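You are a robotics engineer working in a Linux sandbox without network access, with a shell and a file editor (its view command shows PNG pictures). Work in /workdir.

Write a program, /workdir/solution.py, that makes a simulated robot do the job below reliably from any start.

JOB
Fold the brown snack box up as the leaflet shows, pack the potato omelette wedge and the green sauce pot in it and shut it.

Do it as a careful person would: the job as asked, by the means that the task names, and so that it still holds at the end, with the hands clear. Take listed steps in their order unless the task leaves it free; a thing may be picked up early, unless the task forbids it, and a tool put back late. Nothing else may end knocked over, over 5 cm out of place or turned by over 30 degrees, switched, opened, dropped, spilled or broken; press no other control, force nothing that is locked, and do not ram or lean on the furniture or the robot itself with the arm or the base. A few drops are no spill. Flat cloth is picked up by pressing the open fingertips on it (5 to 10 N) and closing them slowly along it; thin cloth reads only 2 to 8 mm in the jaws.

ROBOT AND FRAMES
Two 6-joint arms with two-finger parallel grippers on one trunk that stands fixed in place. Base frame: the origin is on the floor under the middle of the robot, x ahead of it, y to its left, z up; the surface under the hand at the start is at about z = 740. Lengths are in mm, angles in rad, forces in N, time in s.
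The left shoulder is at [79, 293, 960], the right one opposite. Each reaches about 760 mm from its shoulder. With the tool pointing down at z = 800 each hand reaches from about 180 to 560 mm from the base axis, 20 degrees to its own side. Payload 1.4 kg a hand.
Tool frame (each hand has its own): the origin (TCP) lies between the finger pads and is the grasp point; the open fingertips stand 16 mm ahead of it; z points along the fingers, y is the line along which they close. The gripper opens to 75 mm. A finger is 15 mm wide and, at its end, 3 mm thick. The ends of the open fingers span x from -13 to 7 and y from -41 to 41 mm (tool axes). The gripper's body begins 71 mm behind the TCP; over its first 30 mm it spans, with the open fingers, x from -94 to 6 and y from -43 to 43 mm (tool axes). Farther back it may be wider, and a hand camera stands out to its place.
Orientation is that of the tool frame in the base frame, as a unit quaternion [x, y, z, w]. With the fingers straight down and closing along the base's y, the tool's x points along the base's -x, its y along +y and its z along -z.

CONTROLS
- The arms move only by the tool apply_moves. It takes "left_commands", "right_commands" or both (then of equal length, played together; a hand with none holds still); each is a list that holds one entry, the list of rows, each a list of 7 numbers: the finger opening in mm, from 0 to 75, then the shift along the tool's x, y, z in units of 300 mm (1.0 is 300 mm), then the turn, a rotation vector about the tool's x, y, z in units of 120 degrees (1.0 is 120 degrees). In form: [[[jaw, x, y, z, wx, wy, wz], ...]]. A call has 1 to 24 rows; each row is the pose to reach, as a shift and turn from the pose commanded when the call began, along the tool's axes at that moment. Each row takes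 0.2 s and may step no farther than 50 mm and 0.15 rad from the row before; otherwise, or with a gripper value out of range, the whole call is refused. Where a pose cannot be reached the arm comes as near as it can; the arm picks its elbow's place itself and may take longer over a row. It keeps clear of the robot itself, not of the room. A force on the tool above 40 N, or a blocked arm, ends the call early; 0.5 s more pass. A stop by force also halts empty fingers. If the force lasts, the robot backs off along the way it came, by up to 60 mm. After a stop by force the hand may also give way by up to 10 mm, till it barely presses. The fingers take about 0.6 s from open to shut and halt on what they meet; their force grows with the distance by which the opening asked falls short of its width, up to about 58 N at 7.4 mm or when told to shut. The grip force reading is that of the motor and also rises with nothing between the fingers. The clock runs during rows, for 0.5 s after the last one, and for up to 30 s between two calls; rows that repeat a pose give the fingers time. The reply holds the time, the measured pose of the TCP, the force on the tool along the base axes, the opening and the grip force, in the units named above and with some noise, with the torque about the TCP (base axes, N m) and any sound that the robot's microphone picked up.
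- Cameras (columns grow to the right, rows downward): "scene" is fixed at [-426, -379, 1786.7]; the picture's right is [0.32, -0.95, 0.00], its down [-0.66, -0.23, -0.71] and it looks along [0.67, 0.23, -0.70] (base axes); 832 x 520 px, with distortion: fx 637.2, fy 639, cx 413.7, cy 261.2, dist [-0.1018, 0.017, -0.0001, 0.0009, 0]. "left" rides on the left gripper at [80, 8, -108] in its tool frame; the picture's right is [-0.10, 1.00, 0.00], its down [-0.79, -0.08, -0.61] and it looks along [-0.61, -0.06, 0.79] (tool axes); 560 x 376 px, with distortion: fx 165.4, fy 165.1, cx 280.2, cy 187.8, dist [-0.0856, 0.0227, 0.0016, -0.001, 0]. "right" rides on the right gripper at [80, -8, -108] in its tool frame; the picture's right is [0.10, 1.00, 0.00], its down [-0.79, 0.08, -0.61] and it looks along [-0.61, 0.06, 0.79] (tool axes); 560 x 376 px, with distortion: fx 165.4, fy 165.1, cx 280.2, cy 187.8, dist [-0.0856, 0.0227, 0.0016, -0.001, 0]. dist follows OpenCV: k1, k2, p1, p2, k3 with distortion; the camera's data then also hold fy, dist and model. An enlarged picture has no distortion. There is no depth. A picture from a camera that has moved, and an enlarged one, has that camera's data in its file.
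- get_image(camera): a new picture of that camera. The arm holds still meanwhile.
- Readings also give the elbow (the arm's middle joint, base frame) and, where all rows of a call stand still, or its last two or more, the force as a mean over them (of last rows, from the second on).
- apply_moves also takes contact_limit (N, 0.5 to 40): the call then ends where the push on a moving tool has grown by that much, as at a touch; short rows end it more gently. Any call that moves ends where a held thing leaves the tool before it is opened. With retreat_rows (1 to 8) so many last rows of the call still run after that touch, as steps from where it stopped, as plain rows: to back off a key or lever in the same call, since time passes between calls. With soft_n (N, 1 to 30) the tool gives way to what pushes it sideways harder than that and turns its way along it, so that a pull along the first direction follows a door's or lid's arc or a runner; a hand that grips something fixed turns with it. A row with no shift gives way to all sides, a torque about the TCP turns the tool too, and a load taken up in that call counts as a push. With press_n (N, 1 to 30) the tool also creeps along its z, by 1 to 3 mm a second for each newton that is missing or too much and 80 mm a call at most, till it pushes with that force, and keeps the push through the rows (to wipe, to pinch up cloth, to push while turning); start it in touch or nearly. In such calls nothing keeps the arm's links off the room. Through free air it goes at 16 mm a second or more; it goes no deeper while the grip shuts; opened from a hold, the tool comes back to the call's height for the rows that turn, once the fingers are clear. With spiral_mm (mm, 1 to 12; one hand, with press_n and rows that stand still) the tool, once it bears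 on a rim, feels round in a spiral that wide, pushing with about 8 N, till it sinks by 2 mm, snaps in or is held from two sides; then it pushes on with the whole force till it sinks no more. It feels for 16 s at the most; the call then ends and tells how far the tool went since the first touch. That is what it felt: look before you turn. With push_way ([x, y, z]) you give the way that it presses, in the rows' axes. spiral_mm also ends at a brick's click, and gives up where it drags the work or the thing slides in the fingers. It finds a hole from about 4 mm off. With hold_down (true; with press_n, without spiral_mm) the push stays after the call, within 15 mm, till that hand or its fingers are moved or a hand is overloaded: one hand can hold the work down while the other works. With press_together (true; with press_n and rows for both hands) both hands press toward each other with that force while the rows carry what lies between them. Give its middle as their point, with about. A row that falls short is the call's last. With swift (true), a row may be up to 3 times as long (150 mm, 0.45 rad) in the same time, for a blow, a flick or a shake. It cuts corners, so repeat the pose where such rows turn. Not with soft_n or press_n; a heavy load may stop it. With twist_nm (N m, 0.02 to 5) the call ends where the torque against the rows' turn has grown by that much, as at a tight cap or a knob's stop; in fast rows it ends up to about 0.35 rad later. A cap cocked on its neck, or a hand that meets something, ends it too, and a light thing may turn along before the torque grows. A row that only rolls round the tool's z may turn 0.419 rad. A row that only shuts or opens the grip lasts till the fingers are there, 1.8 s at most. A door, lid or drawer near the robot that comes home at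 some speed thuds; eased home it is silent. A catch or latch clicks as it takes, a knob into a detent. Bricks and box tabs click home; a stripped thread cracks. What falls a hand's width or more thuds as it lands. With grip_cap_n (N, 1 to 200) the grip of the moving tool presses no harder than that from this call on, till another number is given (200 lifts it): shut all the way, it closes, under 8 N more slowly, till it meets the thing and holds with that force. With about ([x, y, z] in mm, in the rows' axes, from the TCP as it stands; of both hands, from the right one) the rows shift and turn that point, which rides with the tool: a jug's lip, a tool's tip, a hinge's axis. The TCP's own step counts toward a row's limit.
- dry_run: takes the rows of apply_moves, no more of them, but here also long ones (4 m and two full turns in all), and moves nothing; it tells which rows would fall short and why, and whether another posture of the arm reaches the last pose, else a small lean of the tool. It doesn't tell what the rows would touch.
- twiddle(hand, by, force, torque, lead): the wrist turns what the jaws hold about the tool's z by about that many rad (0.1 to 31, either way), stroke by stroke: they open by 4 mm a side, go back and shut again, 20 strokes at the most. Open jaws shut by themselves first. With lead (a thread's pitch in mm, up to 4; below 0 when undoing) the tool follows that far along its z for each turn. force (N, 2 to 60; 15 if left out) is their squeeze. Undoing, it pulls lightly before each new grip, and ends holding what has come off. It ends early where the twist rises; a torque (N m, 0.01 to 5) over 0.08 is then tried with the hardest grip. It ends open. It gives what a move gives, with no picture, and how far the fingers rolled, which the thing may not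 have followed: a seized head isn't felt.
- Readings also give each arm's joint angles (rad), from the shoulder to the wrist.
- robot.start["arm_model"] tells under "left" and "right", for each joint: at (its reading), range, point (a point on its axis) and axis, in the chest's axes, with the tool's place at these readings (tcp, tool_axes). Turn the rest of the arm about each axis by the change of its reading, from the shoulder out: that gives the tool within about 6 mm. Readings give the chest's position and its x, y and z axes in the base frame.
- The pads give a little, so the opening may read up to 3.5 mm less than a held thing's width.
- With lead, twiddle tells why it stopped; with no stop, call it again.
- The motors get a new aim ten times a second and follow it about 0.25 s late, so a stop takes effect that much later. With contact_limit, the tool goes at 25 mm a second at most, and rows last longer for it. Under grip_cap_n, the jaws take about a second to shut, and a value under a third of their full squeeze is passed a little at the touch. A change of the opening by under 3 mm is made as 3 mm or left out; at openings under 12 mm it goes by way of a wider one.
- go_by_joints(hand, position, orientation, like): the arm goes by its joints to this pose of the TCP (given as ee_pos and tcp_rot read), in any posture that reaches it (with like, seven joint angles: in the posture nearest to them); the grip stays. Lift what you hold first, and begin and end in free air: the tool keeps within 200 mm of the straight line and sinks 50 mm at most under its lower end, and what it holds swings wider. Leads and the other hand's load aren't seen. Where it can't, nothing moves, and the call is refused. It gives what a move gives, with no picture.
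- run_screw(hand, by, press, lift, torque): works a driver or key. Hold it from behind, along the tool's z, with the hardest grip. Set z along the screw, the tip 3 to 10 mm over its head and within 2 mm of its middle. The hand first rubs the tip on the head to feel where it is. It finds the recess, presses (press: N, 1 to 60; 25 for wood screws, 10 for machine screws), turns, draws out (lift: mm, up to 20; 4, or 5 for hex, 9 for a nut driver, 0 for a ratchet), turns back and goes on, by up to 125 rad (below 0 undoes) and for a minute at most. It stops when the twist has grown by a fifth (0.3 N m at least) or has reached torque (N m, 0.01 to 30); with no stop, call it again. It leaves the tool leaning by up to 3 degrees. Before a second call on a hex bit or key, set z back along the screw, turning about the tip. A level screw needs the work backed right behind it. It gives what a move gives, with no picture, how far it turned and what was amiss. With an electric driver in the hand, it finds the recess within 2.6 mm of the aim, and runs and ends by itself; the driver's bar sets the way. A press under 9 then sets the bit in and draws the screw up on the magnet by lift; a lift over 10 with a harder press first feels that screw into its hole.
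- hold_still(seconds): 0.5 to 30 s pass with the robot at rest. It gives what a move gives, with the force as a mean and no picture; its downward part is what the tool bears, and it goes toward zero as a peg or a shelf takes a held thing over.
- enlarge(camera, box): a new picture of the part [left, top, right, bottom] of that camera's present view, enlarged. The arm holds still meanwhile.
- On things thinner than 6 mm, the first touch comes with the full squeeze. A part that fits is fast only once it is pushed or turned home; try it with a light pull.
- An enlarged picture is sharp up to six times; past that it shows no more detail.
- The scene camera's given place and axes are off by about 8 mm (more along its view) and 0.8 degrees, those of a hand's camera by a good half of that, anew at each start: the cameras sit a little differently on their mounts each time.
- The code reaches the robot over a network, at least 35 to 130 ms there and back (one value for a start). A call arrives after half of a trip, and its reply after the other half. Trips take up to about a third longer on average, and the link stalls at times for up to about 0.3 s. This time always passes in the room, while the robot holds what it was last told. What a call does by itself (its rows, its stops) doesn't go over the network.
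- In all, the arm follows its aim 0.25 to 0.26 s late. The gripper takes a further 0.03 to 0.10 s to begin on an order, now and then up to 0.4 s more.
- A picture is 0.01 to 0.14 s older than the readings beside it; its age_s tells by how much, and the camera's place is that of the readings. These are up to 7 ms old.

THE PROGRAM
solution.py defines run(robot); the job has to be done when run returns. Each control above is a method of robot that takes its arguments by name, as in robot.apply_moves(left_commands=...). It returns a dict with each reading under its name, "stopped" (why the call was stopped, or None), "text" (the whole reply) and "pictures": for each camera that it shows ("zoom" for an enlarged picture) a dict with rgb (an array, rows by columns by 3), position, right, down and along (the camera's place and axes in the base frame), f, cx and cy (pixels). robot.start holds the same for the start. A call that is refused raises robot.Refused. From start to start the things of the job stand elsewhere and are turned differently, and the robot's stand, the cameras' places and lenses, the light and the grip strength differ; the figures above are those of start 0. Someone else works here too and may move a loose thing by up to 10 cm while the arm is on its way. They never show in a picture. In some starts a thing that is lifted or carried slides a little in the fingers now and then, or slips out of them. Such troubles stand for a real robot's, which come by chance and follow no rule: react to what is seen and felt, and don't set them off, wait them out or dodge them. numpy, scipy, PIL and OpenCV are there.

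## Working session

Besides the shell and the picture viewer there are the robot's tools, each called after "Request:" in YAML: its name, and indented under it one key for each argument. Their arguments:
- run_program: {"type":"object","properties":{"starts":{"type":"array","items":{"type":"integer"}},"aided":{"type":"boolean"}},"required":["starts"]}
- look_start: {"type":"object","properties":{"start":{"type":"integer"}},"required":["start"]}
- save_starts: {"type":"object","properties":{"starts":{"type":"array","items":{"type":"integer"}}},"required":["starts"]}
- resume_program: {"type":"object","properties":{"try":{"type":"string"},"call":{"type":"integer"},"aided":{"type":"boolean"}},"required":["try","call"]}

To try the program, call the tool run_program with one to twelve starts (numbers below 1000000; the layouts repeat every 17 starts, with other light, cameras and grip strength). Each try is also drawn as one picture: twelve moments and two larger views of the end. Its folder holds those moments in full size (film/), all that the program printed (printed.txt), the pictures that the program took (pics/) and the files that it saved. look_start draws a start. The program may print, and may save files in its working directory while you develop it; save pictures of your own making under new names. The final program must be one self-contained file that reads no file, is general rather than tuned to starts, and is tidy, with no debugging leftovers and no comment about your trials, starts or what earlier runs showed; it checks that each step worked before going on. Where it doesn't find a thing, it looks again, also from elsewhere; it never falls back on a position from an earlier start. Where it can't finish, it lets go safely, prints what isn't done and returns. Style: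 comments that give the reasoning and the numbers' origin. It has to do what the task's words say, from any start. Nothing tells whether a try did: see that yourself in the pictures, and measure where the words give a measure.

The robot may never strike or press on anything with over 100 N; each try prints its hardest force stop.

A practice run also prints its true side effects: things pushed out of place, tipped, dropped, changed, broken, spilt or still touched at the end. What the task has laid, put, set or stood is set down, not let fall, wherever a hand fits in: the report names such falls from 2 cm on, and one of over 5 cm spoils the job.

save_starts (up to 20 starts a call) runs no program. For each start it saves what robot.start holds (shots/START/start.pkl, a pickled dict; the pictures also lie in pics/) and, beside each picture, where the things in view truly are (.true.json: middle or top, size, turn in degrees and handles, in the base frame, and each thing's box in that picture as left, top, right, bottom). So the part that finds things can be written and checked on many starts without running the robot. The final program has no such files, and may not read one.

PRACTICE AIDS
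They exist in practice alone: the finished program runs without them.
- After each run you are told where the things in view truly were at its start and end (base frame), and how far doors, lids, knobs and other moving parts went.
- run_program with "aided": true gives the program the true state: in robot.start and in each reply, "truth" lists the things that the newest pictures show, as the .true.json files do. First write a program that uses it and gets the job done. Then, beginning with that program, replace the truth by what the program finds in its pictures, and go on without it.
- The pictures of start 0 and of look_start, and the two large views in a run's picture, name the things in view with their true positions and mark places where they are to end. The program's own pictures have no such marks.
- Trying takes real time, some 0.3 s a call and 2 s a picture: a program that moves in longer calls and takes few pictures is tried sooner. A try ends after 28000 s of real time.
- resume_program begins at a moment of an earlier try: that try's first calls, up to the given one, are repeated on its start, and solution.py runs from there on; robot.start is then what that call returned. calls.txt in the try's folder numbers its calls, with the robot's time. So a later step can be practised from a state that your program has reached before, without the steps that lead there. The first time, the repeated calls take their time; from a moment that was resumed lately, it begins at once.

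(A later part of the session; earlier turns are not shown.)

Request:
run_program:
  starts: [191,179,188,193,187,190,192,182,185,186]
  aided: true

```text
start 191: the program ran to its end; ended at 1168 s after 490 calls; force stops 0; side effects: none; picture: runs/083_start191/film.png
truly, at the start (base frame, mm): brown snack box middle [399.0, -251.0, 741.0], turned 132.0 degrees; potato omelette wedge middle [595.0, -5.0, 752.0], turned -109.0 degrees; brown snack box inside top [398.0, -251.0, 742.0], turned 132.0 degrees; green sauce pot middle [416.0, 73.0, 752.0], turned 107.0 degrees; brown snack box back wall middle [330.0, -313.0, 741.0], turned to -0.0 degrees (shut 90.0, open 0.0); brown snack box left side wall middle [474.0, -334.0, 741.0], turned to -0.0 degrees (shut 90.0, open 0.0); brown snack box lid middle [263.0, -372.0, 741.0], turned to -0.0 degrees (shut 90.0, open 0.0); brown snack box right side wall middle [325.0, -167.0, 741.0], turned to -0.0 degrees (shut 90.0, open 0.0); brown snack box front wall middle [469.0, -188.0, 741.0], turned to -0.0 degrees (shut 90.0, open 0.0); brown snack box left ear middle [540.0, -275.0, 741.0], turned to -0.0 degrees (shut 90.0, open 0.0); leaflet middle [626.0, -415.0, 873.0], turned -136.0 degrees; brown snack box lid flap middle [200.0, -429.0, 741.0], turned to 0.0 degrees (shut 90.0, open 0.0); brown snack box wall top middle [494.0, -166.0, 741.0], turned to -0.0 degrees (shut 90.0, open 0.0); brown snack box right ear middle [391.0, -108.0, 741.0], turned to -0.0 degrees (shut 90.0, open 0.0); brown snack box inner wall middle [518.0, -144.0, 741.0], turned to -0.0 degrees (shut 90.0, open 0.0)
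truly, at the end (base frame, mm): brown snack box middle [380.0, -50.0, 741.0], turned 159.0 degrees; brown snack box back wall middle [359.0, -108.0, 772.0], turned to 91.3 degrees (shut 90.0, open 0.0); brown snack box lid middle [380.0, -52.0, 799.0], turned to 92.9 degrees (shut 90.0, open 0.0); brown snack box left side wall middle [456.0, -79.0, 772.0], turned to 89.8 degrees (shut 90.0, open 0.0); brown snack box right side wall middle [305.0, -21.0, 772.0], turned to 89.7 degrees (shut 90.0, open 0.0); brown snack box wall top middle [402.0, 6.0, 803.0], turned to 87.2 degrees (shut 90.0, open 0.0); leaflet middle [626.0, -415.0, 873.0], turned -136.0 degrees; brown snack box front wall middle [403.0, 8.0, 772.0], turned to 89.6 degrees (shut 90.0, open 0.0); brown snack box inner wall middle [401.0, 3.0, 773.0], turned to 92.1 degrees (shut 90.0, open 0.0)
truly, parts that move: brown snack box back wall turns from 90 (shut) to 0 (open) degrees: -0 at the start, -0.6 to 91.5 on the way, 91.3 at the end; brown snack box left side wall turns from 90 (shut) to 0 (open) degrees: -0 at the start, -0 to 156.9 on the way, 89.8 at the end; brown snack box lid turns from 90 (shut) to 0 (open) degrees: -0 at the start, -29.6 to 92.9 on the way, 92.9 at the end; brown snack box right side wall turns from 90 (shut) to 0 (open) degrees: -0 at the start, -0 to 149.5 on the way, 89.7 at the end; brown snack box front wall turns from 90 (shut) to 0 (open) degrees: -0 at the start, -0 to 90.4 on the way, 89.6 at the end; brown snack box left ear turns from 90 (shut) to 0 (open) degrees: -0 at the start, -43 to 155 on the way, 89.6 at the end; brown snack box lid flap turns from 90 (shut) to 0 (open) degrees: 0 at the start, 0 to 172 on the way, 104.1 at the end; brown snack box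 wall top turns from 90 (shut) to 0 (open) degrees: -0 at the start, -0 to 90.1 on the way, 87.2 at the end
Done.
t1168 n490 prepare,Lwall-,Lwall-,Fwall-,Linner,Lwall+,Lwall+,Lwall+,Fwall+,ear+,ear-,F_front,Lflap,Lflap,Fflap,raise_lid,packpot,packwedge,lower_lid,tuck_flap,press_lid,None,None

start 179: the program ran to its end; ended at 1158 s after 495 calls; force stops 0; side effects: none; picture: runs/083_start179/film.png
truly, at the start (base frame, mm): brown snack box middle [354.0, -129.0, 741.0], turned 170.0 degrees; potato omelette wedge middle [604.0, 15.0, 752.0], turned -131.0 degrees; brown snack box inside top [354.0, -130.0, 742.0], turned 170.0 degrees; green sauce pot middle [493.0, 136.0, 752.0], turned -4.0 degrees; brown snack box right side wall middle [244.0, -110.0, 741.0], turned to -0.0 degrees (shut 90.0, open 0.0); brown snack box back wall middle [339.0, -221.0, 741.0], turned to -0.0 degrees (shut 90.0, open 0.0); brown snack box right ear middle [259.0, -22.0, 741.0], turned to -0.0 degrees (shut 90.0, open 0.0); brown snack box front wall middle [370.0, -37.0, 741.0], turned to -0.0 degrees (shut 90.0, open 0.0); brown snack box lid middle [324.0, -309.0, 741.0], turned to -0.0 degrees (shut 90.0, open 0.0); brown snack box left side wall middle [465.0, -148.0, 741.0], turned to -0.0 degrees (shut 90.0, open 0.0); brown snack box wall top middle [376.0, -4.0, 741.0], turned to -0.0 degrees (shut 90.0, open 0.0); brown snack box inner wall middle [381.0, 28.0, 741.0], turned to -0.0 degrees (shut 90.0, open 0.0); brown snack box left ear middle [479.0, -60.0, 741.0], turned to -0.0 degrees (shut 90.0, open 0.0); leaflet middle [588.0, -264.0, 873.0], turned -125.0 degrees; brown snack box lid flap middle [310.0, -393.0, 741.0],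 turned to 0.0 degrees (shut 90.0, open 0.0)
truly, at the end (base frame, mm): brown snack box middle [390.0, -33.0, 741.0], turned 167.0 degrees; potato omelette wedge middle [360.0, -40.0, 754.0], turned 91.0 degrees; brown snack box inside top [390.0, -34.0, 742.0], turned 167.0 degrees; brown snack box back wall middle [377.0, -93.0, 772.0], turned to 91.2 degrees (shut 90.0, open 0.0); leaflet middle [588.0, -264.0, 873.0], turned -125.0 degrees; brown snack box lid middle [390.0, -35.0, 804.0], turned to 88.1 degrees (shut 90.0, open 0.0); brown snack box wall top middle [404.0, 25.0, 803.0], turned to 85.0 degrees (shut 90.0, open 0.0); brown snack box right side wall middle [312.0, -15.0, 772.0], turned to 90.3 degrees (shut 90.0, open 0.0); brown snack box front wall middle [404.0, 28.0, 772.0], turned to 89.6 degrees (shut 90.0, open 0.0); brown snack box inner wall middle [403.0, 23.0, 773.0], turned to 94.3 degrees (shut 90.0, open 0.0); brown snack box lid flap middle [402.0, 16.0, 778.0], turned to 103.9 degrees (shut 90.0, open 0.0); brown snack box left side wall middle [469.0, -51.0, 772.0], turned to 89.9 degrees (shut 90.0, open 0.0)
truly, parts that move: brown snack box right side wall turns from 90 (shut) to 0 (open) degrees: -0 at the start, -0 to 153.5 on the way, 90.3 at the end; brown snack box back wall turns from 90 (shut) to 0 (open) degrees: -0 at the start, -0.4 to 91.5 on the way, 91.2 at the end; brown snack box right ear turns from 90 (shut) to 0 (open) degrees: -0 at the start, -27.6 to 162.9 on the way, 89.6 at the end; brown snack box front wall turns from 90 (shut) to 0 (open) degrees: -0 at the start, -0.1 to 90.5 on the way, 89.6 at the end; brown snack box lid turns from 90 (shut) to 0 (open) degrees: -0 at the start, -29.3 to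 88.1 on the way, 88.1 at the end; brown snack box left side wall turns from 90 (shut) to 0 (open) degrees: -0 at the start, -0 to 155.2 on the way, 89.9 at the end; brown snack box wall top turns from 90 (shut) to 0 (open) degrees: -0 at the start, -0.1 to 91 on the way, 85 at the end; brown snack box inner wall turns from 90 (shut) to 0 (open) degrees: -0 at the start, -0 to 141.4 on the way, 94.3 at the end
lift inner: a move fell short (out of reach)
pack wedge: the wedge had to be drawn nearer first
Done.
t1158 n495 prepare,Lwall+,Lwall+,Fwall+,Linner,!,Lwall-,Fwall-,ear+,ear-,F_front,Lflap,Fflap,raise_lid,packpot,packwedge,!,packwedge,lower_lid,tuck_flap,press_lid,None,None

start 188: the program ran to its end; ended at 1221 s after 533 calls; force stops 0; side effects: none; picture: runs/083_start188/film.png
truly, at the start (base frame, mm): brown snack box middle [312.0, -105.0, 741.0], turned 111.0 degrees; potato omelette wedge middle [568.0, 39.0, 752.0], turned 44.0 degrees; brown snack box inside top [311.0, -106.0, 742.0], turned 111.0 degrees; green sauce pot middle [449.0, 63.0, 752.0], turned -67.0 degrees; brown snack box left side wall middle [353.0, -210.0, 741.0], turned to -0.0 degrees (shut 90.0, open 0.0); brown snack box left ear middle [436.0, -177.0, 741.0], turned to -0.0 degrees (shut 90.0, open 0.0); brown snack box back wall middle [226.0, -139.0, 741.0], turned to -0.0 degrees (shut 90.0, open 0.0); leaflet middle [477.0, -430.0, 873.0], turned -138.0 degrees; brown snack box front wall middle [399.0, -71.0, 741.0], turned to -0.0 degrees (shut 90.0, open 0.0); brown snack box lid middle [142.0, -171.0, 741.0], turned to -0.0 degrees (shut 90.0, open 0.0); brown snack box wall top middle [430.0, -59.0, 741.0], turned to -0.0 degrees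 (shut 90.0, open 0.0); brown snack box inner wall middle [461.0, -48.0, 741.0], turned to -0.0 degrees (shut 90.0, open 0.0); brown snack box right side wall middle [272.0, -1.0, 741.0], turned to -0.0 degrees (shut 90.0, open 0.0); brown snack box right ear middle [355.0, 31.0, 741.0], turned to -0.0 degrees (shut 90.0, open 0.0)
truly, at the end (base frame, mm): brown snack box middle [382.0, -18.0, 741.0], turned 157.0 degrees; leaflet middle [477.0, -430.0, 873.0], turned -138.0 degrees; brown snack box back wall middle [358.0, -74.0, 772.0], turned to 91.0 degrees (shut 90.0, open 0.0); brown snack box wall top middle [406.0, 37.0, 803.0], turned to 86.6 degrees (shut 90.0, open 0.0); brown snack box lid middle [381.0, -20.0, 800.0], turned to 91.6 degrees (shut 90.0, open 0.0); brown snack box front wall middle [407.0, 39.0, 772.0], turned to 89.6 degrees (shut 90.0, open 0.0); brown snack box inner wall middle [405.0, 35.0, 773.0], turned to 92.8 degrees (shut 90.0, open 0.0); brown snack box right side wall middle [308.0, 14.0, 772.0], turned to 89.9 degrees (shut 90.0, open 0.0); brown snack box left side wall middle [457.0, -50.0, 772.0], turned to 89.9 degrees (shut 90.0, open 0.0)
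truly, parts that move: brown snack box left side wall turns from 90 (shut) to 0 (open) degrees: -0 at the start, -0 to 158.7 on the way, 89.9 at the end; brown snack box left ear turns from 90 (shut) to 0 (open) degrees: -0 at the start, -50.3 to 157.4 on the way, 89.6 at the end; brown snack box back wall turns from 90 (shut) to 0 (open) degrees: -0 at the start, -0.5 to 91.5 on the way, 91 at the end; brown snack box front wall turns from 90 (shut) to 0 (open) degrees: -0 at the start, -0.1 to 90.5 on the way, 89.6 at the end; brown snack box lid turns from 90 (shut) to 0 (open) degrees: -0 at the start, -28.7 to 91.6 on the way, 91.6 at the end; brown snack box wall top turns from 90 (shut) to 0 (open) degrees: -0 at the start, -0.4 to 90.9 on the way, 86.6 at the end; brown snack box inner wall turns from 90 (shut) to 0 (open) degrees: -0 at the start, -0.4 to 141.4 on the way, 92.8 at the end; brown snack box right side wall turns from 90 (shut) to 0 (open) degrees: -0 at the start, -0 to 153.3 on the way, 89.9 at the end
lift inner: the wedge is not where it was
pack wedge: the wedge is not where it was
Done.
t1221 n533 prepare,Lwall+,Lwall+,Lwall+,Lwall+,Fwall+,Linner,!,Linner,Linner,Lwall-,Lwall-,Fwall-,ear+,ear-,F_front,Lflap,Fflap,raise_lid,packpot,packwedge,!,packwedge,lower_lid,tuck_flap,press_lid,None,None

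start 193: the program ran to its end; ended at 1146 s after 484 calls; force stops 1, the hardest at 40 N; side effects: none; picture: runs/083_start193/film.png
truly, at the start (base frame, mm): brown snack box middle [437.0, -133.0, 741.0], turned 168.0 degrees; potato omelette wedge middle [724.0, 82.0, 752.0], turned -63.0 degrees; brown snack box inside top [437.0, -134.0, 742.0], turned 168.0 degrees; green sauce pot middle [688.0, -61.0, 752.0], turned -23.0 degrees; brown snack box lid middle [400.0, -311.0, 741.0], turned to -0.0 degrees (shut 90.0, open 0.0); brown snack box back wall middle [418.0, -224.0, 741.0], turned to -0.0 degrees (shut 90.0, open 0.0); brown snack box lid flap middle [383.0, -395.0, 741.0], turned to 0.0 degrees (shut 90.0, open 0.0); brown snack box right side wall middle [327.0, -110.0, 741.0], turned to -0.0 degrees (shut 90.0, open 0.0); brown snack box left side wall middle [547.0, -155.0, 741.0], turned to -0.0 degrees (shut 90.0, open 0.0); brown snack box front wall middle [456.0, -41.0, 741.0], turned to -0.0 degrees (shut 90.0, open 0.0); brown snack box right ear middle [346.0, -23.0, 741.0], turned to -0.0 degrees (shut 90.0, open 0.0); brown snack box wall top middle [463.0, -9.0, 741.0], turned to -0.0 degrees (shut 90.0, open 0.0); brown snack box left ear middle [565.0, -68.0, 741.0], turned to -0.0 degrees (shut 90.0, open 0.0); leaflet middle [693.0, -408.0, 873.0], turned -129.0 degrees; brown snack box inner wall middle [470.0, 24.0, 741.0], turned to -0.0 degrees (shut 90.0, open 0.0)
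truly, at the end (base frame, mm): brown snack box middle [408.0, -85.0, 741.0], turned 159.0 degrees; potato omelette wedge middle [388.0, -70.0, 754.0], turned -155.0 degrees; brown snack box back wall middle [386.0, -142.0, 772.0], turned to 91.1 degrees (shut 90.0, open 0.0); brown snack box lid middle [408.0, -87.0, 803.0], turned to 89.3 degrees (shut 90.0, open 0.0); brown snack box right side wall middle [333.0, -55.0, 772.0], turned to 89.6 degrees (shut 90.0, open 0.0); brown snack box left side wall middle [484.0, -114.0, 772.0], turned to 89.8 degrees (shut 90.0, open 0.0); brown snack box wall top middle [430.0, -29.0, 803.0], turned to 86.5 degrees (shut 90.0, open 0.0); brown snack box lid flap middle [427.0, -38.0, 776.0], turned to 102.8 degrees (shut 90.0, open 0.0); brown snack box inner wall middle [429.0, -32.0, 773.0], turned to 92.8 degrees (shut 90.0, open 0.0); brown snack box right ear middle [382.0, -10.0, 772.0], turned to 89.6 degrees (shut 90.0, open 0.0); brown snack box front wall middle [431.0, -27.0, 772.0], turned to 89.5 degrees (shut 90.0, open 0.0)
truly, parts that move: brown snack box lid turns from 90 (shut) to 0 (open) degrees: -0 at the start, -28.4 to 89.3 on the way, 89.3 at the end; brown snack box back wall turns from 90 (shut) to 0 (open) degrees: -0 at the start, -0.3 to 91.4 on the way, 91.1 at the end; brown snack box lid flap turns from 90 (shut) to 0 (open) degrees: 0 at the start, 0 to 172 on the way, 102.8 at the end; brown snack box right side wall turns from 90 (shut) to 0 (open) degrees: -0 at the start, -0 to 152 on the way, 89.6 at the end; brown snack box left side wall turns from 90 (shut) to 0 (open) degrees: -0 at the start, -0 to 154.2 on the way, 89.8 at the end; brown snack box front wall turns from 90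 (shut) to 0 (open) degrees: -0 at the start, -0.1 to 90.5 on the way, 89.5 at the end; brown snack box right ear turns from 90 (shut) to 0 (open) degrees: -0 at the start, -25.7 to 160.8 on the way, 89.6 at the end; brown snack box wall top turns from 90 (shut) to 0 (open) degrees: -0 at the start, -0 to 89.8 on the way, 86.5 at the end
lift wall-: a move fell short (stopped in row 14 (right hand): the force on the tool passed its limit at 40 N (the readings are from after the stop))
pack wedge: the wedge had to be drawn nearer first
Done.
t1146 n484 prepare,Lwall-,!,Lwall-,Fwall-,Linner,Lwall+,Fwall+,ear+,ear-,F_front,Lflap,Lflap,Fflap,raise_lid,packpot,packwedge,!,packwedge,lower_lid,tuck_flap,press_lid,None,None

start 187: the program ran to its end; ended at 1177 s after 475 calls; force stops 0; side effects: none; picture: runs/083_start187/film.png
truly, at the start (base frame, mm): brown snack box middle [408.0, -17.0, 741.0], turned 139.0 degrees; potato omelette wedge middle [696.0, 27.0, 752.0], turned -152.0 degrees; brown snack box inside top [407.0, -18.0, 742.0], turned 139.0 degrees; green sauce pot middle [537.0, 131.0, 754.0], turned 98.0 degrees; brown snack box lid middle [288.0, -156.0, 741.0], turned to 0.0 degrees (shut 90.0, open 0.0); brown snack box back wall middle [347.0, -88.0, 741.0], turned to -0.0 degrees (shut 90.0, open 0.0); brown snack box lid flap middle [233.0, -220.0, 741.0], turned to 0.0 degrees (shut 90.0, open 0.0); brown snack box left side wall middle [493.0, -90.0, 741.0], turned to -0.0 degrees (shut 90.0, open 0.0); brown snack box right side wall middle [323.0, 56.0, 741.0], turned to -0.0 degrees (shut 90.0, open 0.0); brown snack box left ear middle [550.0, -22.0, 741.0], turned to -0.0 degrees (shut 90.0, open 0.0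); brown snack box front wall middle [468.0, 54.0, 741.0], turned to -0.0 degrees (shut 90.0, open 0.0); leaflet middle [520.0, -425.0, 873.0], turned -129.0 degrees; brown snack box wall top middle [490.0, 79.0, 741.0], turned to -0.0 degrees (shut 90.0, open 0.0); brown snack box right ear middle [381.0, 123.0, 741.0], turned to -0.0 degrees (shut 90.0, open 0.0); brown snack box inner wall middle [512.0, 104.0, 741.0], turned to -0.0 degrees (shut 90.0, open 0.0)
truly, at the end (base frame, mm): leaflet middle [520.0, -425.0, 873.0], turned -129.0 degrees; brown snack box back wall middle [349.0, -79.0, 772.0], turned to 91.1 degrees (shut 90.0, open 0.0); brown snack box lid middle [374.0, -26.0, 801.0], turned to 90.7 degrees (shut 90.0, open 0.0); brown snack box wall top middle [401.0, 31.0, 803.0], turned to 83.6 degrees (shut 90.0, open 0.0); brown snack box left side wall middle [449.0, -58.0, 772.0], turned to 89.8 degrees (shut 90.0, open 0.0); brown snack box front wall middle [402.0, 33.0, 772.0], turned to 89.6 degrees (shut 90.0, open 0.0); brown snack box inner wall middle [399.0, 28.0, 773.0], turned to 95.7 degrees (shut 90.0, open 0.0); brown snack box right side wall middle [302.0, 11.0, 772.0], turned to 89.9 degrees (shut 90.0, open 0.0)
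truly, parts that move: brown snack box lid turns from 90 (shut) to 0 (open) degrees: 0 at the start, -28.1 to 90.7 on the way, 90.7 at the end; brown snack box back wall turns from 90 (shut) to 0 (open) degrees: -0 at the start, -0.4 to 91.5 on the way, 91.1 at the end; brown snack box lid flap turns from 90 (shut) to 0 (open) degrees: 0 at the start, 0 to 172 on the way, 102.8 at the end; brown snack box left side wall turns from 90 (shut) to 0 (open) degrees: -0 at the start, -0 to 158 on the way, 89.8 at the end; brown snack box right side wall turns from 90 (shut) to 0 (open) degrees: -0 at the start, -0 to 152.7 on the way, 89.9 at the end; brown snack box left ear turns from 90 (shut) to 0 (open) degrees: -0 at the start, -46.7 to 155.3 on the way, 89.6 at the end; brown snack box front wall turns from 90 (shut) to 0 (open) degrees: -0 at the start, -0.1 to 90.4 on the way, 89.6 at the end; brown snack box wall top turns from 90 (shut) to 0 (open) degrees: -0 at the start, -0.1 to 88.1 on the way, 83.6 at the end
Done.
t1177 n475 prepare,Lwall+,Lwall+,Fwall+,Linner,Linner,Lwall-,Lwall-,Fwall-,ear+,ear-,F_front,Lflap,Fflap,raise_lid,packpot,packwedge,packwedge,lower_lid,tuck_flap,press_lid,None,None

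start 190: the program ran to its end; ended at 1217 s after 546 calls; force stops 0; side effects: none; picture: runs/083_start190/film.png
truly, at the start (base frame, mm): brown snack box middle [331.0, -57.0, 741.0], turned 120.0 degrees; potato omelette wedge middle [563.0, -10.0, 752.0], turned 91.0 degrees; brown snack box inside top [330.0, -58.0, 742.0], turned 120.0 degrees; green sauce pot middle [393.0, 93.0, 754.0], turned 102.0 degrees; brown snack box left side wall middle [386.0, -155.0, 741.0], turned to -0.0 degrees (shut 90.0, open 0.0); brown snack box back wall middle [250.0, -103.0, 741.0], turned to -0.0 degrees (shut 90.0, open 0.0); brown snack box left ear middle [463.0, -110.0, 741.0], turned to -0.0 degrees (shut 90.0, open 0.0); brown snack box lid middle [172.0, -147.0, 741.0], turned to 0.0 degrees (shut 90.0, open 0.0); brown snack box front wall middle [412.0, -11.0, 741.0], turned to -0.0 degrees (shut 90.0, open 0.0); brown snack box right side wall middle [276.0, 40.0, 741.0], turned to -0.0 degrees (shut 90.0, open 0.0); brown snack box wall top middle [441.0, 5.0, 741.0], turned to 0.0 degrees (shut 90.0, open 0.0); brown snack box right ear middle [353.0, 84.0, 741.0], turned to -0.0 degrees (shut 90.0, open 0.0); brown snack box inner wall middle [470.0, 21.0, 741.0], turned to 0.0 degrees (shut 90.0, open 0.0); leaflet middle [472.0, -460.0, 873.0], turned -135.0 degrees; brown snack box lid flap middle [98.0, -189.0, 741.0], turned to 0.0 degrees (shut 90.0, open 0.0)
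truly, at the end (base frame, mm): brown snack box middle [382.0, -46.0, 741.0], turned 155.0 degrees; green sauce pot middle [345.0, -39.0, 754.0], turned 29.0 degrees; leaflet middle [472.0, -460.0, 873.0], turned -135.0 degrees; brown snack box back wall middle [356.0, -102.0, 772.0], turned to 91.1 degrees (shut 90.0, open 0.0); brown snack box lid middle [381.0, -48.0, 803.0], turned to 88.6 degrees (shut 90.0, open 0.0); brown snack box left side wall middle [455.0, -80.0, 772.0], turned to 90.7 degrees (shut 90.0, open 0.0); brown snack box wall top middle [407.0, 8.0, 803.0], turned to 84.2 degrees (shut 90.0, open 0.0); brown snack box right side wall middle [309.0, -12.0, 772.0], turned to 90.7 degrees (shut 90.0, open 0.0); brown snack box front wall middle [408.0, 10.0, 772.0], turned to 89.5 degrees (shut 90.0, open 0.0); brown snack box inner wall middle [406.0, 6.0, 773.0], turned to 95.1 degrees (shut 90.0, open 0.0); brown snack box lid flap middle [403.0, 0.0, 777.0], turned to 102.8 degrees (shut 90.0, open 0.0)
truly, parts that move: brown snack box left side wall turns from 90 (shut) to 0 (open) degrees: -0 at the start, -0 to 157.7 on the way, 90.7 at the end; brown snack box back wall turns from 90 (shut) to 0 (open) degrees: -0 at the start, -0.9 to 91.4 on the way, 91.1 at the end; brown snack box left ear turns from 90 (shut) to 0 (open) degrees: -0 at the start, -45.6 to 159.4 on the way, 89.6 at the end; brown snack box lid turns from 90 (shut) to 0 (open) degrees: 0 at the start, -29.5 to 88.6 on the way, 88.6 at the end; brown snack box front wall turns from 90 (shut) to 0 (open) degrees: -0 at the start, -0.1 to 90.5 on the way, 89.5 at the end; brown snack box right side wall turns from 90 (shut) to 0 (open) degrees: -0 at the start, -0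 to 153.3 on the way, 90.7 at the end; brown snack box wall top turns from 90 (shut) to 0 (open) degrees: 0 at the start, -0.5 to 89.2 on the way, 84.2 at the end; brown snack box right ear turns from 90 (shut) to 0 (open) degrees: -0 at the start, -27.5 to 163.9 on the way, 89.6 at the end
fold_front: a move fell short (out of reach)
pack wedge: the wedge is not where it was
Done.
t1217 n546 prepare,Lwall+,Fwall+,Linner,Lwall-,Fwall-,ear+,ear-,F_front,!,F_front,Lflap,Fflap,raise_lid,packpot,packwedge,!,packwedge,lower_lid,tuck_flap,press_lid,None,None

start 192: the program ran to its end; ended at 970 s after 414 calls; force stops 0; side effects: none; picture: runs/083_start192/film.png
truly, at the start (base frame, mm): brown snack box middle [435.0, -148.0, 741.0], turned 105.0 degrees; potato omelette wedge middle [709.0, -65.0, 752.0], turned -150.0 degrees; brown snack box inside top [433.0, -149.0, 742.0], turned 105.0 degrees; green sauce pot middle [635.0, 186.0, 752.0], turned 120.0 degrees; brown snack box back wall middle [344.0, -172.0, 741.0], turned to -0.0 degrees (shut 90.0, open 0.0); brown snack box lid middle [258.0, -195.0, 741.0], turned to -0.0 degrees (shut 90.0, open 0.0); brown snack box right side wall middle [406.0, -40.0, 741.0], turned to -0.0 degrees (shut 90.0, open 0.0); brown snack box left side wall middle [463.0, -257.0, 741.0], turned to -0.0 degrees (shut 90.0, open 0.0); brown snack box front wall middle [525.0, -124.0, 741.0], turned to -0.0 degrees (shut 90.0, open 0.0); brown snack box lid flap middle [176.0, -217.0, 741.0], turned to 0.0 degrees (shut 90.0, open 0.0); brown snack box right ear middle [492.0, -17.0, 741.0], turned to -0.0 degrees (shut 90.0, open 0.0); brown snack box left ear middle [549.0, -233.0, 741.0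], turned to -0.0 degrees (shut 90.0, open 0.0); brown snack box wall top middle [557.0, -116.0, 741.0], turned to -0.0 degrees (shut 90.0, open 0.0); brown snack box inner wall middle [589.0, -107.0, 741.0], turned to -0.0 degrees (shut 90.0, open 0.0); leaflet middle [614.0, -383.0, 873.0], turned -147.0 degrees
truly, at the end (base frame, mm): brown snack box middle [391.0, -27.0, 741.0], turned 155.0 degrees; green sauce pot middle [357.0, -11.0, 754.0], turned 124.0 degrees; brown snack box back wall middle [365.0, -83.0, 772.0], turned to 91.0 degrees (shut 90.0, open 0.0); brown snack box lid middle [390.0, -29.0, 801.0], turned to 90.6 degrees (shut 90.0, open 0.0); brown snack box wall top middle [416.0, 27.0, 803.0], turned to 92.9 degrees (shut 90.0, open 0.0); leaflet middle [614.0, -383.0, 873.0], turned -147.0 degrees; brown snack box left side wall middle [465.0, -61.0, 772.0], turned to 89.9 degrees (shut 90.0, open 0.0); brown snack box right side wall middle [318.0, 7.0, 772.0], turned to 90.3 degrees (shut 90.0, open 0.0); brown snack box front wall middle [417.0, 29.0, 772.0], turned to 89.6 degrees (shut 90.0, open 0.0); brown snack box inner wall middle [415.0, 25.0, 772.0], turned to 86.4 degrees (shut 90.0, open 0.0); brown snack box lid flap middle [412.0, 18.0, 774.0], turned to 102.7 degrees (shut 90.0, open 0.0)
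truly, parts that move: brown snack box back wall turns from 90 (shut) to 0 (open) degrees: -0 at the start, -0.6 to 91.5 on the way, 91 at the end; brown snack box lid turns from 90 (shut) to 0 (open) degrees: -0 at the start, -29.2 to 90.6 on the way, 90.6 at the end; brown snack box right side wall turns from 90 (shut) to 0 (open) degrees: -0 at the start, -0 to 150.4 on the way, 90.3 at the end; brown snack box left side wall turns from 90 (shut) to 0 (open) degrees: -0 at the start, -0 to 154.7 on the way, 89.9 at the end; brown snack box front wall turns from 90 (shut) to 0 (open) degrees: -0 at the start, -0.1 to 90.5 on the way, 89.6 at the end; brown snack box lid flap turns from 90 (shut) to 0 (open) degrees: 0 at the start, 0 to 172 on the way, 102.7 at the end; brown snack box right ear turns from 90 (shut) to 0 (open) degrees: -0 at the start, -21.1 to 162.6 on the way, 89.8 at the end; brown snack box left ear turns from 90 (shut) to 0 (open) degrees: -0 at the start, -33.3 to 155.2 on the way, 89.6 at the end
Done.
t970 n414 prepare,Lwall-,Fwall-,Linner,Linner,Lwall+,Fwall+,ear+,ear-,F_front,Lflap,Fflap,raise_lid,packpot,packwedge,lower_lid,tuck_flap,press_lid,None,None

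start 182: the program ran to its end; ended at 1071 s after 439 calls; force stops 0; side effects: none; picture: runs/083_start182/film.png
truly, at the start (base frame, mm): brown snack box middle [257.0, -149.0, 741.0], turned 101.0 degrees; potato omelette wedge middle [612.0, 33.0, 752.0], turned 178.0 degrees; brown snack box inside top [256.0, -150.0, 742.0], turned 101.0 degrees; green sauce pot middle [342.0, 97.0, 752.0], turned -95.0 degrees; brown snack box left ear middle [366.0, -242.0, 741.0], turned to -0.0 degrees (shut 90.0, open 0.0); brown snack box left side wall middle [279.0, -259.0, 741.0], turned to -0.0 degrees (shut 90.0, open 0.0); leaflet middle [510.0, -362.0, 873.0], turned -118.0 degrees; brown snack box front wall middle [349.0, -132.0, 741.0], turned to -0.0 degrees (shut 90.0, open 0.0); brown snack box wall top middle [382.0, -125.0, 741.0], turned to -0.0 degrees (shut 90.0, open 0.0); brown snack box inner wall middle [414.0, -119.0, 741.0], turned to -0.0 degrees (shut 90.0, open 0.0); brown snack box back wall middle [166.0, -167.0, 741.0], turned to -0.0 degrees (shut 90.0, open 0.0); brown snack box right ear middle [324.0, -23.0, 741.0], turned to -0.0 degrees (shut 90.0, open 0.0); brown snack box right side wall middle [236.0, -39.0, 741.0], turned to -0.0 degrees (shut 90.0, open 0.0)
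truly, at the end (base frame, mm): brown snack box middle [317.0, 42.0, 741.0], turned 165.0 degrees; green sauce pot middle [280.0, 49.0, 754.0], turned 145.0 degrees; leaflet middle [510.0, -362.0, 873.0], turned -118.0 degrees; brown snack box wall top middle [332.0, 101.0, 803.0], turned to 86.9 degrees (shut 90.0, open 0.0); brown snack box front wall middle [333.0, 103.0, 772.0], turned to 89.5 degrees (shut 90.0, open 0.0); brown snack box inner wall middle [331.0, 98.0, 773.0], turned to 92.5 degrees (shut 90.0, open 0.0); brown snack box lid flap middle [329.0, 90.0, 774.0], turned to 102.8 degrees (shut 90.0, open 0.0); brown snack box lid middle [316.0, 40.0, 802.0], turned to 90.2 degrees (shut 90.0, open 0.0); brown snack box right side wall middle [238.0, 63.0, 772.0], turned to 89.7 degrees (shut 90.0, open 0.0); brown snack box back wall middle [301.0, -17.0, 772.0], turned to 91.1 degrees (shut 90.0, open 0.0); brown snack box left side wall middle [395.0, 22.0, 772.0], turned to 89.7 degrees (shut 90.0, open 0.0)
truly, parts that move: brown snack box left ear turns from 90 (shut) to 0 (open) degrees: -0 at the start, -34 to 157.7 on the way, 89.6 at the end; brown snack box left side wall turns from 90 (shut) to 0 (open) degrees: -0 at the start, -0 to 154.8 on the way, 89.7 at the end; brown snack box front wall turns from 90 (shut) to 0 (open) degrees: -0 at the start, -0.1 to 90.5 on the way, 89.5 at the end; brown snack box wall top turns from 90 (shut) to 0 (open) degrees: -0 at the start, -0 to 91.5 on the way, 86.9 at the end; brown snack box inner wall turns from 90 (shut) to 0 (open) degrees: -0 at the start, -0 to 140.4 on the way, 92.5 at the end; brown snack box back wall turns from 90 (shut) to 0 (open) degrees: -0 at the start, -0.6 to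 91.5 on the way, 91.1 at the end; brown snack box right ear turns from 90 (shut) to 0 (open) degrees: -0 at the start, -24 to 160.4 on the way, 89.6 at the end; brown snack box right side wall turns from 90 (shut) to 0 (open) degrees: -0 at the start, -0 to 151.3 on the way, 89.7 at the end
Done.
t1071 n439 prepare,Lwall-,Fwall-,Linner,Lwall+,Lwall+,Fwall+,ear+,ear-,F_front,Lflap,Lflap,Fflap,raise_lid,packpot,packwedge,lower_lid,tuck_flap,press_lid,None,None

start 185: the program ran to its end; ended at 1000 s after 415 calls; force stops 0; side effects: none; picture: runs/083_start185/film.png
truly, at the start (base frame, mm): brown snack box middle [378.0, -58.0, 741.0], turned 154.0 degrees; potato omelette wedge middle [494.0, 197.0, 752.0], turned 100.0 degrees; brown snack box inside top [377.0, -59.0, 742.0], turned 154.0 degrees; green sauce pot middle [610.0, -80.0, 752.0], turned 157.0 degrees; brown snack box back wall middle [336.0, -142.0, 741.0], turned to -0.0 degrees (shut 90.0, open 0.0); brown snack box lid middle [297.0, -222.0, 741.0], turned to -0.0 degrees (shut 90.0, open 0.0); brown snack box left side wall middle [478.0, -108.0, 741.0], turned to -0.0 degrees (shut 90.0, open 0.0); brown snack box right side wall middle [277.0, -9.0, 741.0], turned to -0.0 degrees (shut 90.0, open 0.0); brown snack box lid flap middle [259.0, -298.0, 741.0], turned to 0.0 degrees (shut 90.0, open 0.0); brown snack box front wall middle [419.0, 25.0, 741.0], turned to -0.0 degrees (shut 90.0, open 0.0); brown snack box left ear middle [517.0, -28.0, 741.0], turned to -0.0 degrees (shut 90.0, open 0.0); brown snack box wall top middle [434.0, 55.0, 741.0], turned to -0.0 degrees (shut 90.0, open 0.0); brown snack box right ear middle [317.0, 71.0, 741.0],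 turned to -0.0 degrees (shut 90.0, open 0.0); leaflet middle [475.0, -439.0, 873.0], turned -132.0 degrees; brown snack box inner wall middle [448.0, 85.0, 741.0], turned to -0.0 degrees (shut 90.0, open 0.0)
truly, at the end (base frame, mm): brown snack box inside top [286.0, -24.0, 742.0], turned 171.0 degrees; leaflet middle [475.0, -439.0, 873.0], turned -132.0 degrees; brown snack box back wall middle [277.0, -84.0, 772.0], turned to 91.1 degrees (shut 90.0, open 0.0); brown snack box wall top middle [296.0, 36.0, 803.0], turned to 89.7 degrees (shut 90.0, open 0.0); brown snack box lid middle [286.0, -25.0, 801.0], turned to 90.7 degrees (shut 90.0, open 0.0); brown snack box front wall middle [296.0, 39.0, 772.0], turned to 89.5 degrees (shut 90.0, open 0.0); brown snack box inner wall middle [295.0, 34.0, 772.0], turned to 89.7 degrees (shut 90.0, open 0.0); brown snack box lid flap middle [294.0, 26.0, 773.0], turned to 102.8 degrees (shut 90.0, open 0.0); brown snack box left side wall middle [367.0, -35.0, 772.0], turned to 89.9 degrees (shut 90.0, open 0.0); brown snack box right side wall middle [206.0, -11.0, 772.0], turned to 89.8 degrees (shut 90.0, open 0.0)
truly, parts that move: brown snack box back wall turns from 90 (shut) to 0 (open) degrees: -0 at the start, -0.3 to 91.5 on the way, 91.1 at the end; brown snack box lid turns from 90 (shut) to 0 (open) degrees: -0 at the start, -29.5 to 90.7 on the way, 90.7 at the end; brown snack box left side wall turns from 90 (shut) to 0 (open) degrees: -0 at the start, -0 to 155.9 on the way, 89.9 at the end; brown snack box right side wall turns from 90 (shut) to 0 (open) degrees: -0 at the start, -0 to 153.8 on the way, 89.8 at the end; brown snack box lid flap turns from 90 (shut) to 0 (open) degrees: 0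 at the start, 0 to 172 on the way, 102.8 at the end; brown snack box front wall turns from 90 (shut) to 0 (open) degrees: -0 at the start, -0.1 to 90.5 on the way, 89.5 at the end; brown snack box left ear turns from 90 (shut) to 0 (open) degrees: -0 at the start, -38.6 to 157.3 on the way, 89.6 at the end; brown snack box wall top turns from 90 (shut) to 0 (open) degrees: -0 at the start, -0.4 to 93.5 on the way, 89.7 at the end
Done.
t1000 n415 prepare,Lwall+,Fwall+,Linner,Lwall-,Fwall-,ear+,ear-,F_front,Lflap,Fflap,raise_lid,packpot,packpot,packwedge,lower_lid,tuck_flap,press_lid,None,None

start 186: the program ran to its end; ended at 1057 s after 445 calls; force stops 0; side effects: none; picture: runs/083_start186/film.png
truly, at the start (base frame, mm): brown snack box middle [454.0, -51.0, 741.0], turned 165.0 degrees; potato omelette wedge middle [543.0, 170.0, 752.0], turned -49.0 degrees; brown snack box inside top [454.0, -53.0, 742.0], turned 165.0 degrees; green sauce pot middle [644.0, 100.0, 752.0], turned -161.0 degrees; brown snack box right ear middle [370.0, 64.0, 741.0], turned to -0.0 degrees (shut 90.0, open 0.0); brown snack box inner wall middle [496.0, 102.0, 741.0], turned to -0.0 degrees (shut 90.0, open 0.0); brown snack box right side wall middle [346.0, -22.0, 741.0], turned to -0.0 degrees (shut 90.0, open 0.0); brown snack box back wall middle [429.0, -141.0, 741.0], turned to -0.0 degrees (shut 90.0, open 0.0); brown snack box wall top middle [488.0, 71.0, 741.0], turned to -0.0 degrees (shut 90.0, open 0.0); brown snack box lid middle [406.0, -228.0, 741.0], turned to -0.0 degrees (shut 90.0, open 0.0); brown snack box front wall middle [479.0, 39.0, 741.0], turned to -0.0 degrees (shut 90.0, open 0.0); brown snack box lid flap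 middle [383.0, -310.0, 741.0], turned to 0.0 degrees (shut 90.0, open 0.0); brown snack box left side wall middle [562.0, -81.0, 741.0], turned to -0.0 degrees (shut 90.0, open 0.0); brown snack box left ear middle [585.0, 5.0, 741.0], turned to -0.0 degrees (shut 90.0, open 0.0); leaflet middle [599.0, -357.0, 873.0], turned -139.0 degrees
truly, at the end (base frame, mm): brown snack box middle [400.0, -44.0, 741.0], turned 153.0 degrees; brown snack box back wall middle [372.0, -99.0, 772.0], turned to 91.2 degrees (shut 90.0, open 0.0); leaflet middle [599.0, -357.0, 873.0], turned -139.0 degrees; brown snack box lid middle [399.0, -46.0, 799.0], turned to 92.4 degrees (shut 90.0, open 0.0); brown snack box left side wall middle [472.0, -81.0, 772.0], turned to 89.6 degrees (shut 90.0, open 0.0); brown snack box wall top middle [427.0, 9.0, 803.0], turned to 84.2 degrees (shut 90.0, open 0.0); brown snack box right side wall middle [327.0, -8.0, 772.0], turned to 89.6 degrees (shut 90.0, open 0.0); brown snack box front wall middle [428.0, 11.0, 772.0], turned to 89.6 degrees (shut 90.0, open 0.0); brown snack box inner wall middle [425.0, 7.0, 773.0], turned to 95.1 degrees (shut 90.0, open 0.0); brown snack box lid flap middle [421.0, -1.0, 770.0], turned to 102.7 degrees (shut 90.0, open 0.0)
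truly, parts that move: brown snack box right ear turns from 90 (shut) to 0 (open) degrees: -0 at the start, -28.7 to 162.4 on the way, 89.6 at the end; brown snack box inner wall turns from 90 (shut) to 0 (open) degrees: -0 at the start, -0.1 to 140.1 on the way, 95.1 at the end; brown snack box right side wall turns from 90 (shut) to 0 (open) degrees: -0 at the start, -0 to 153.8 on the way, 89.6 at the end; brown snack box back wall turns from 90 (shut) to 0 (open) degrees: -0 at the start, -0.2 to 91.4 on the way, 91.2 at the end; brown snack box wall top turns from 90 (shut) to 0 (open) degrees: -0 at the start, -0.3 to 88.7 on the way, 84.2 at the end; brown snack box lid turns from 90 (shut) to 0 (open) degrees: -0 at the start, -29 to 92.4 on the way, 92.4 at the end; brown snack box front wall turns from 90 (shut) to 0 (open) degrees: -0 at the start, -0.1 to 90.5 on the way, 89.6 at the end; brown snack box lid flap turns from 90 (shut) to 0 (open) degrees: 0 at the start, 0 to 172 on the way, 102.7 at the end
Done.
t1057 n445 prepare,Lwall-,Lwall-,Fwall-,Linner,Lwall+,Lwall+,Fwall+,ear+,ear-,F_front,Lflap,Lflap,Fflap,raise_lid,packpot,packwedge,lower_lid,tuck_flap,press_lid,press_lid,None,None
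```

```bash
cd /workdir; for r in runs/083_*; do echo $r; awk '/^== .*pack pot/{f=1} /^== .*lower_lid/{f=0} f' $r/log.txt | grep -a ' pot \| wedge \|^==' | grep -av 'plan' | cut -c1-110 | awk '/^==/{print prev; print $1,$2,$4,$5; next}{prev=$0} END{print prev}' | tail -n +2; done
```

```text
runs/083_start179
== 371 pack pot
  388 pot 0.83 [325.7  -6.5   0. ] (array([322.,  -2., 754.]), -103)
== 388 pack wedge
  413 wedge 0.55 [ 540.   36. -138.] (array([546.,  47., 752.]), -132)
== 413 pack wedge
  441 wedge 0.68 [263.9  -0.1  99. ] (array([260.,  -5., 754.]), 100)
runs/083_start182
== 355 pack pot
  374 pot 0.82 [285.8  36.8   0. ] (array([285.,  36., 754.]), 153)
== 374 pack wedge
  397 wedge 0.66 [356.4  25.6 114. ] (array([359.,  18., 754.]), 112)
runs/083_start185
== 311 pack pot
  316 pot 0.74 [619.  -78.5   0. ] (array([610., -80., 752.]), 157)
== 327 pack pot
  346 pot 0.83 [258.1 -34.4   0. ] (array([250., -35., 754.]), 30)
== 346 pack wedge
  371 wedge 0.76 [328.6 -37.2 114. ] (array([323., -45., 754.]), 114)
runs/083_start186
== 344 pack pot
  362 pot 0.81 [426.7 -64.1   0. ] (array([432., -63., 754.]), 178)
== 362 pack wedge
  388 wedge 0.62 [354.3 -59.3  24. ] (array([353., -62., 754.]), 26)
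runs/083_start187
== 357 pack pot
  378 pot 0.82 [335.3 -25.9   0. ] (array([341., -25., 754.]), 18)
== 378 pack wedge
  383 wedge 0.79 [ 683.5   23.  -150. ] (array([696.,  27., 752.]), -152)
== 399 pack wedge
  428 wedge 0.66 [403.2 -48.4 105. ] (array([412., -57., 754.]), 102)
runs/083_start188
== 415 pack pot
  435 pot 0.81 [336.  -26.3   0. ] (array([346., -24., 754.]), 4)
== 435 pack wedge
  456 wedge 0.58 [584. -12.  18.] (array([589., -11., 752.]), 17)
== 456 pack wedge
  486 wedge 0.75 [402.5 -32.2 -39. ] (array([407., -24., 754.]), -37)
runs/083_start190
== 433 pack pot
  453 pot 0.83 [355.9 -62.8   0. ] (array([347., -58., 754.]), 37)
== 453 pack wedge
  475 wedge 0.54 [ 584.  224. -174.] (array([585., 233., 752.]), -175)
== 475 pack wedge
  502 wedge 0.71 [426.4 -80.4 102. ] (array([419., -85., 754.]), 101)
runs/083_start191
== 399 pack pot
  417 pot 0.82 [339.8 -48.    0. ] (array([344., -48., 754.]), -4)
== 417 pack wedge
  442 wedge 0.77 [405.2 -78.4 105. ] (array([413., -86., 754.]), 102)
runs/083_start192
== 321 pack pot
  339 pot 0.82 [360.5 -16.9   0. ] (array([358., -19., 754.]), 129)
== 339 pack wedge
  367 wedge 0.72 [ 425.6  -33.5 -168. ] (array([431., -35., 754.]), -171)
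runs/083_start193
== 358 pack pot
  378 pot 0.82 [ 427.5 -103.7    0. ] (array([ 436., -103.,  754.]), -70)
== 378 pack wedge
  404 wedge 0.55 [656. 112. -57.] (array([667., 122., 752.]), -63)
== 404 pack wedge
  436 wedge 0.62 [ 379.7  -71.4 -153. ] (array([387., -75., 754.]), -152)
```

```bash
cd /workdir; grep -a -B7 -A6 '   ! .*out of reach' runs/083_start190/log.txt | cut -c1-220 | head -40; echo ......; grep -a -B6 -A6 '   ! .*out of reach' runs/083_start179/log.txt | cut -c1-220 | head -30; echo .....; grep -a -B4 -A5 '   ! .*40 N' runs/083_start193/log.txt | cut -c1-220 | head -20
```

```text
    238 fold_front l [-37. 124.  80.] err [-2. -1. -0.] jaw 51 | front=48 top=9 inner=33 [360 -27 -19 t0]
    239 fold_front l [-35.  58.  84.] err [-0. -4.  3.] jaw 51 | front=90 top=14 inner=46 [360 -27 -19 t0]
    240 fold_front l [-30.  56.  39.] err [  5. -11.   7.] jaw 26.5/1.5 | wall+=90 ear+=90 wall-=90 ear-=90 inner=140 [360 -27 -19 t0]
    241 fold_front l [-30.  54.  38.] err [ 5. -5.  6.] jaw 12.4/5.2 | top=30 inner=134 [360 -27 -19 t0]
    242 fold_front l [-30.  57.  37.] err [ 5. -3.  6.] jaw 5.6/21.2 | top=52 inner=127 [360 -27 -19 t0]
    243 let_up r [  0. -49.  12.] err [ 0. -1. -1.] jaw 50 | top=54 inner=126 [360 -27 -19 t0]
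    244 withdraw r [ 10. -75.  88.] err [1. 1. 1.] jaw 50 |  [360 -27 -19 t0]
   ! 245 right hand out of reach, approached as far as the arm can: row 6 (row 6: the arm would meet the other arm; short by 7.0 mm and 0.017 rad)
  RECOVER
    246 let_go l [-30.  57.  37.] err [ 5. -2.  6.] jaw 5.6/21.4 |  [361 -27 -19 t0]
    247 let_go l [-31.  57.  34.] err [ 4. -2.  3.] jaw 74 | front=57 top=28 inner=75 [361 -27 -20 t0]
    248 withdraw l [-44.  87. 106.] err [ 0. -1.  0.] jaw 74 | front=51 [361 -27 -19 t0]
    249 let_go r [ 48. -13. 100.] err [-1.  1. -2.] jaw 0.0/41.0 |  [361 -27 -19 t0]
    250 let_go r [ 48. -13. 100.] err [-0.  1. -2.] jaw 16 |  [361 -27 -19 t0]
......
== 115 t257 lift inner | wall+=93 ear+=-17 | true wall+=92 ear+=-16
  plan right room 9 cpu 0 z[ 0. -0. -1.]x[-1.  0. -0.]
  117 see [] 1 211/218 [326.8 -99.   -9.8] [324 -96 -9 t0]  
    118 press r [-45. 155.  -2.] err [-1. -1. -3.] jaw 74 |  [324 -96 -9 t0]
    119 lift r [-44. 159.  -2.] err [-0.  3. -3.] jaw 62.9/4.5 |  [324 -95 -9 t0]
    120 lift r [-44. 159.  -2.] err [-0. -1. -5.] jaw 62.9/4.5 | inner=2 [324 -95 -9 t0]
   ! 122 right hand out of reach, approached as far as the arm can: row 3 (row 3: the arm would meet the robot's body; short by 4.0 mm and 0.052 rad)
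  RECOVER
    123 let_go r [-46. 149.  14.] err [ 0. -0.  0.] jaw 58.1/11.0 | top=1 inner=36 [324 -96 -9 t0]
    124 let_go r [-46. 153.  18.] err [1. 4. 5.] jaw 73 | top=-0 inner=13 [324 -96 -9 t0]
    125 withdraw r [-41.  95.  18.] err [-23. -59. -70.] jaw 74 |  [319 -137 -8 t0]
  141 see ['inner'] 6 1016/1095 [ 322.5 -140.1   -8.8] [319 -137 -8 t0]  
  141 wedge 0.57 [ 600.    0. -129.] (array([604.,  15., 752.]), -131)
.....
  74 see [] 1 160/163 [ 446.9 -124.7  -12.6] [455 -127 -12 t0]  
    75 press r [-113.    1.   -3.] err [-4.  1. -4.] jaw 75 |  [455 -127 -12 t0]
    76 lift r [-115.    0.   -3.] err [-6.  0. -4.] jaw 65.1/6.8 |  [452 -126 -12 t0]
    77 lift r [-114.   -0.   -2.] err [ 1. -0. -5.] jaw 65.0/6.5 | wall-=2 [452 -126 -12 t0]
   ! 78 stopped in row 14 (right hand): the force on the tool passed its limit at 40 N (the readings are from after the stop); the commanded pose is now the measured one
  RECOVER
    79 let_go r [-109.   -0.   11.] err [ 3.  1. -2.] jaw 46 | wall-=5 [452 -128 -12 t0]
    80 let_go r [-118.   -4.   17.] err [-5. -2.  3.] jaw 74 |  [453 -128 -12 t0]
    81 withdraw r [-112.   -1.   88.] err [ 0.  0. -6.] jaw 74 |  [453 -128 -12 t0]
  98 see ['wall-'] 6 1418/1423 [ 445.3 -126.   -12.3] [453 -128 -12 t0]  
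```

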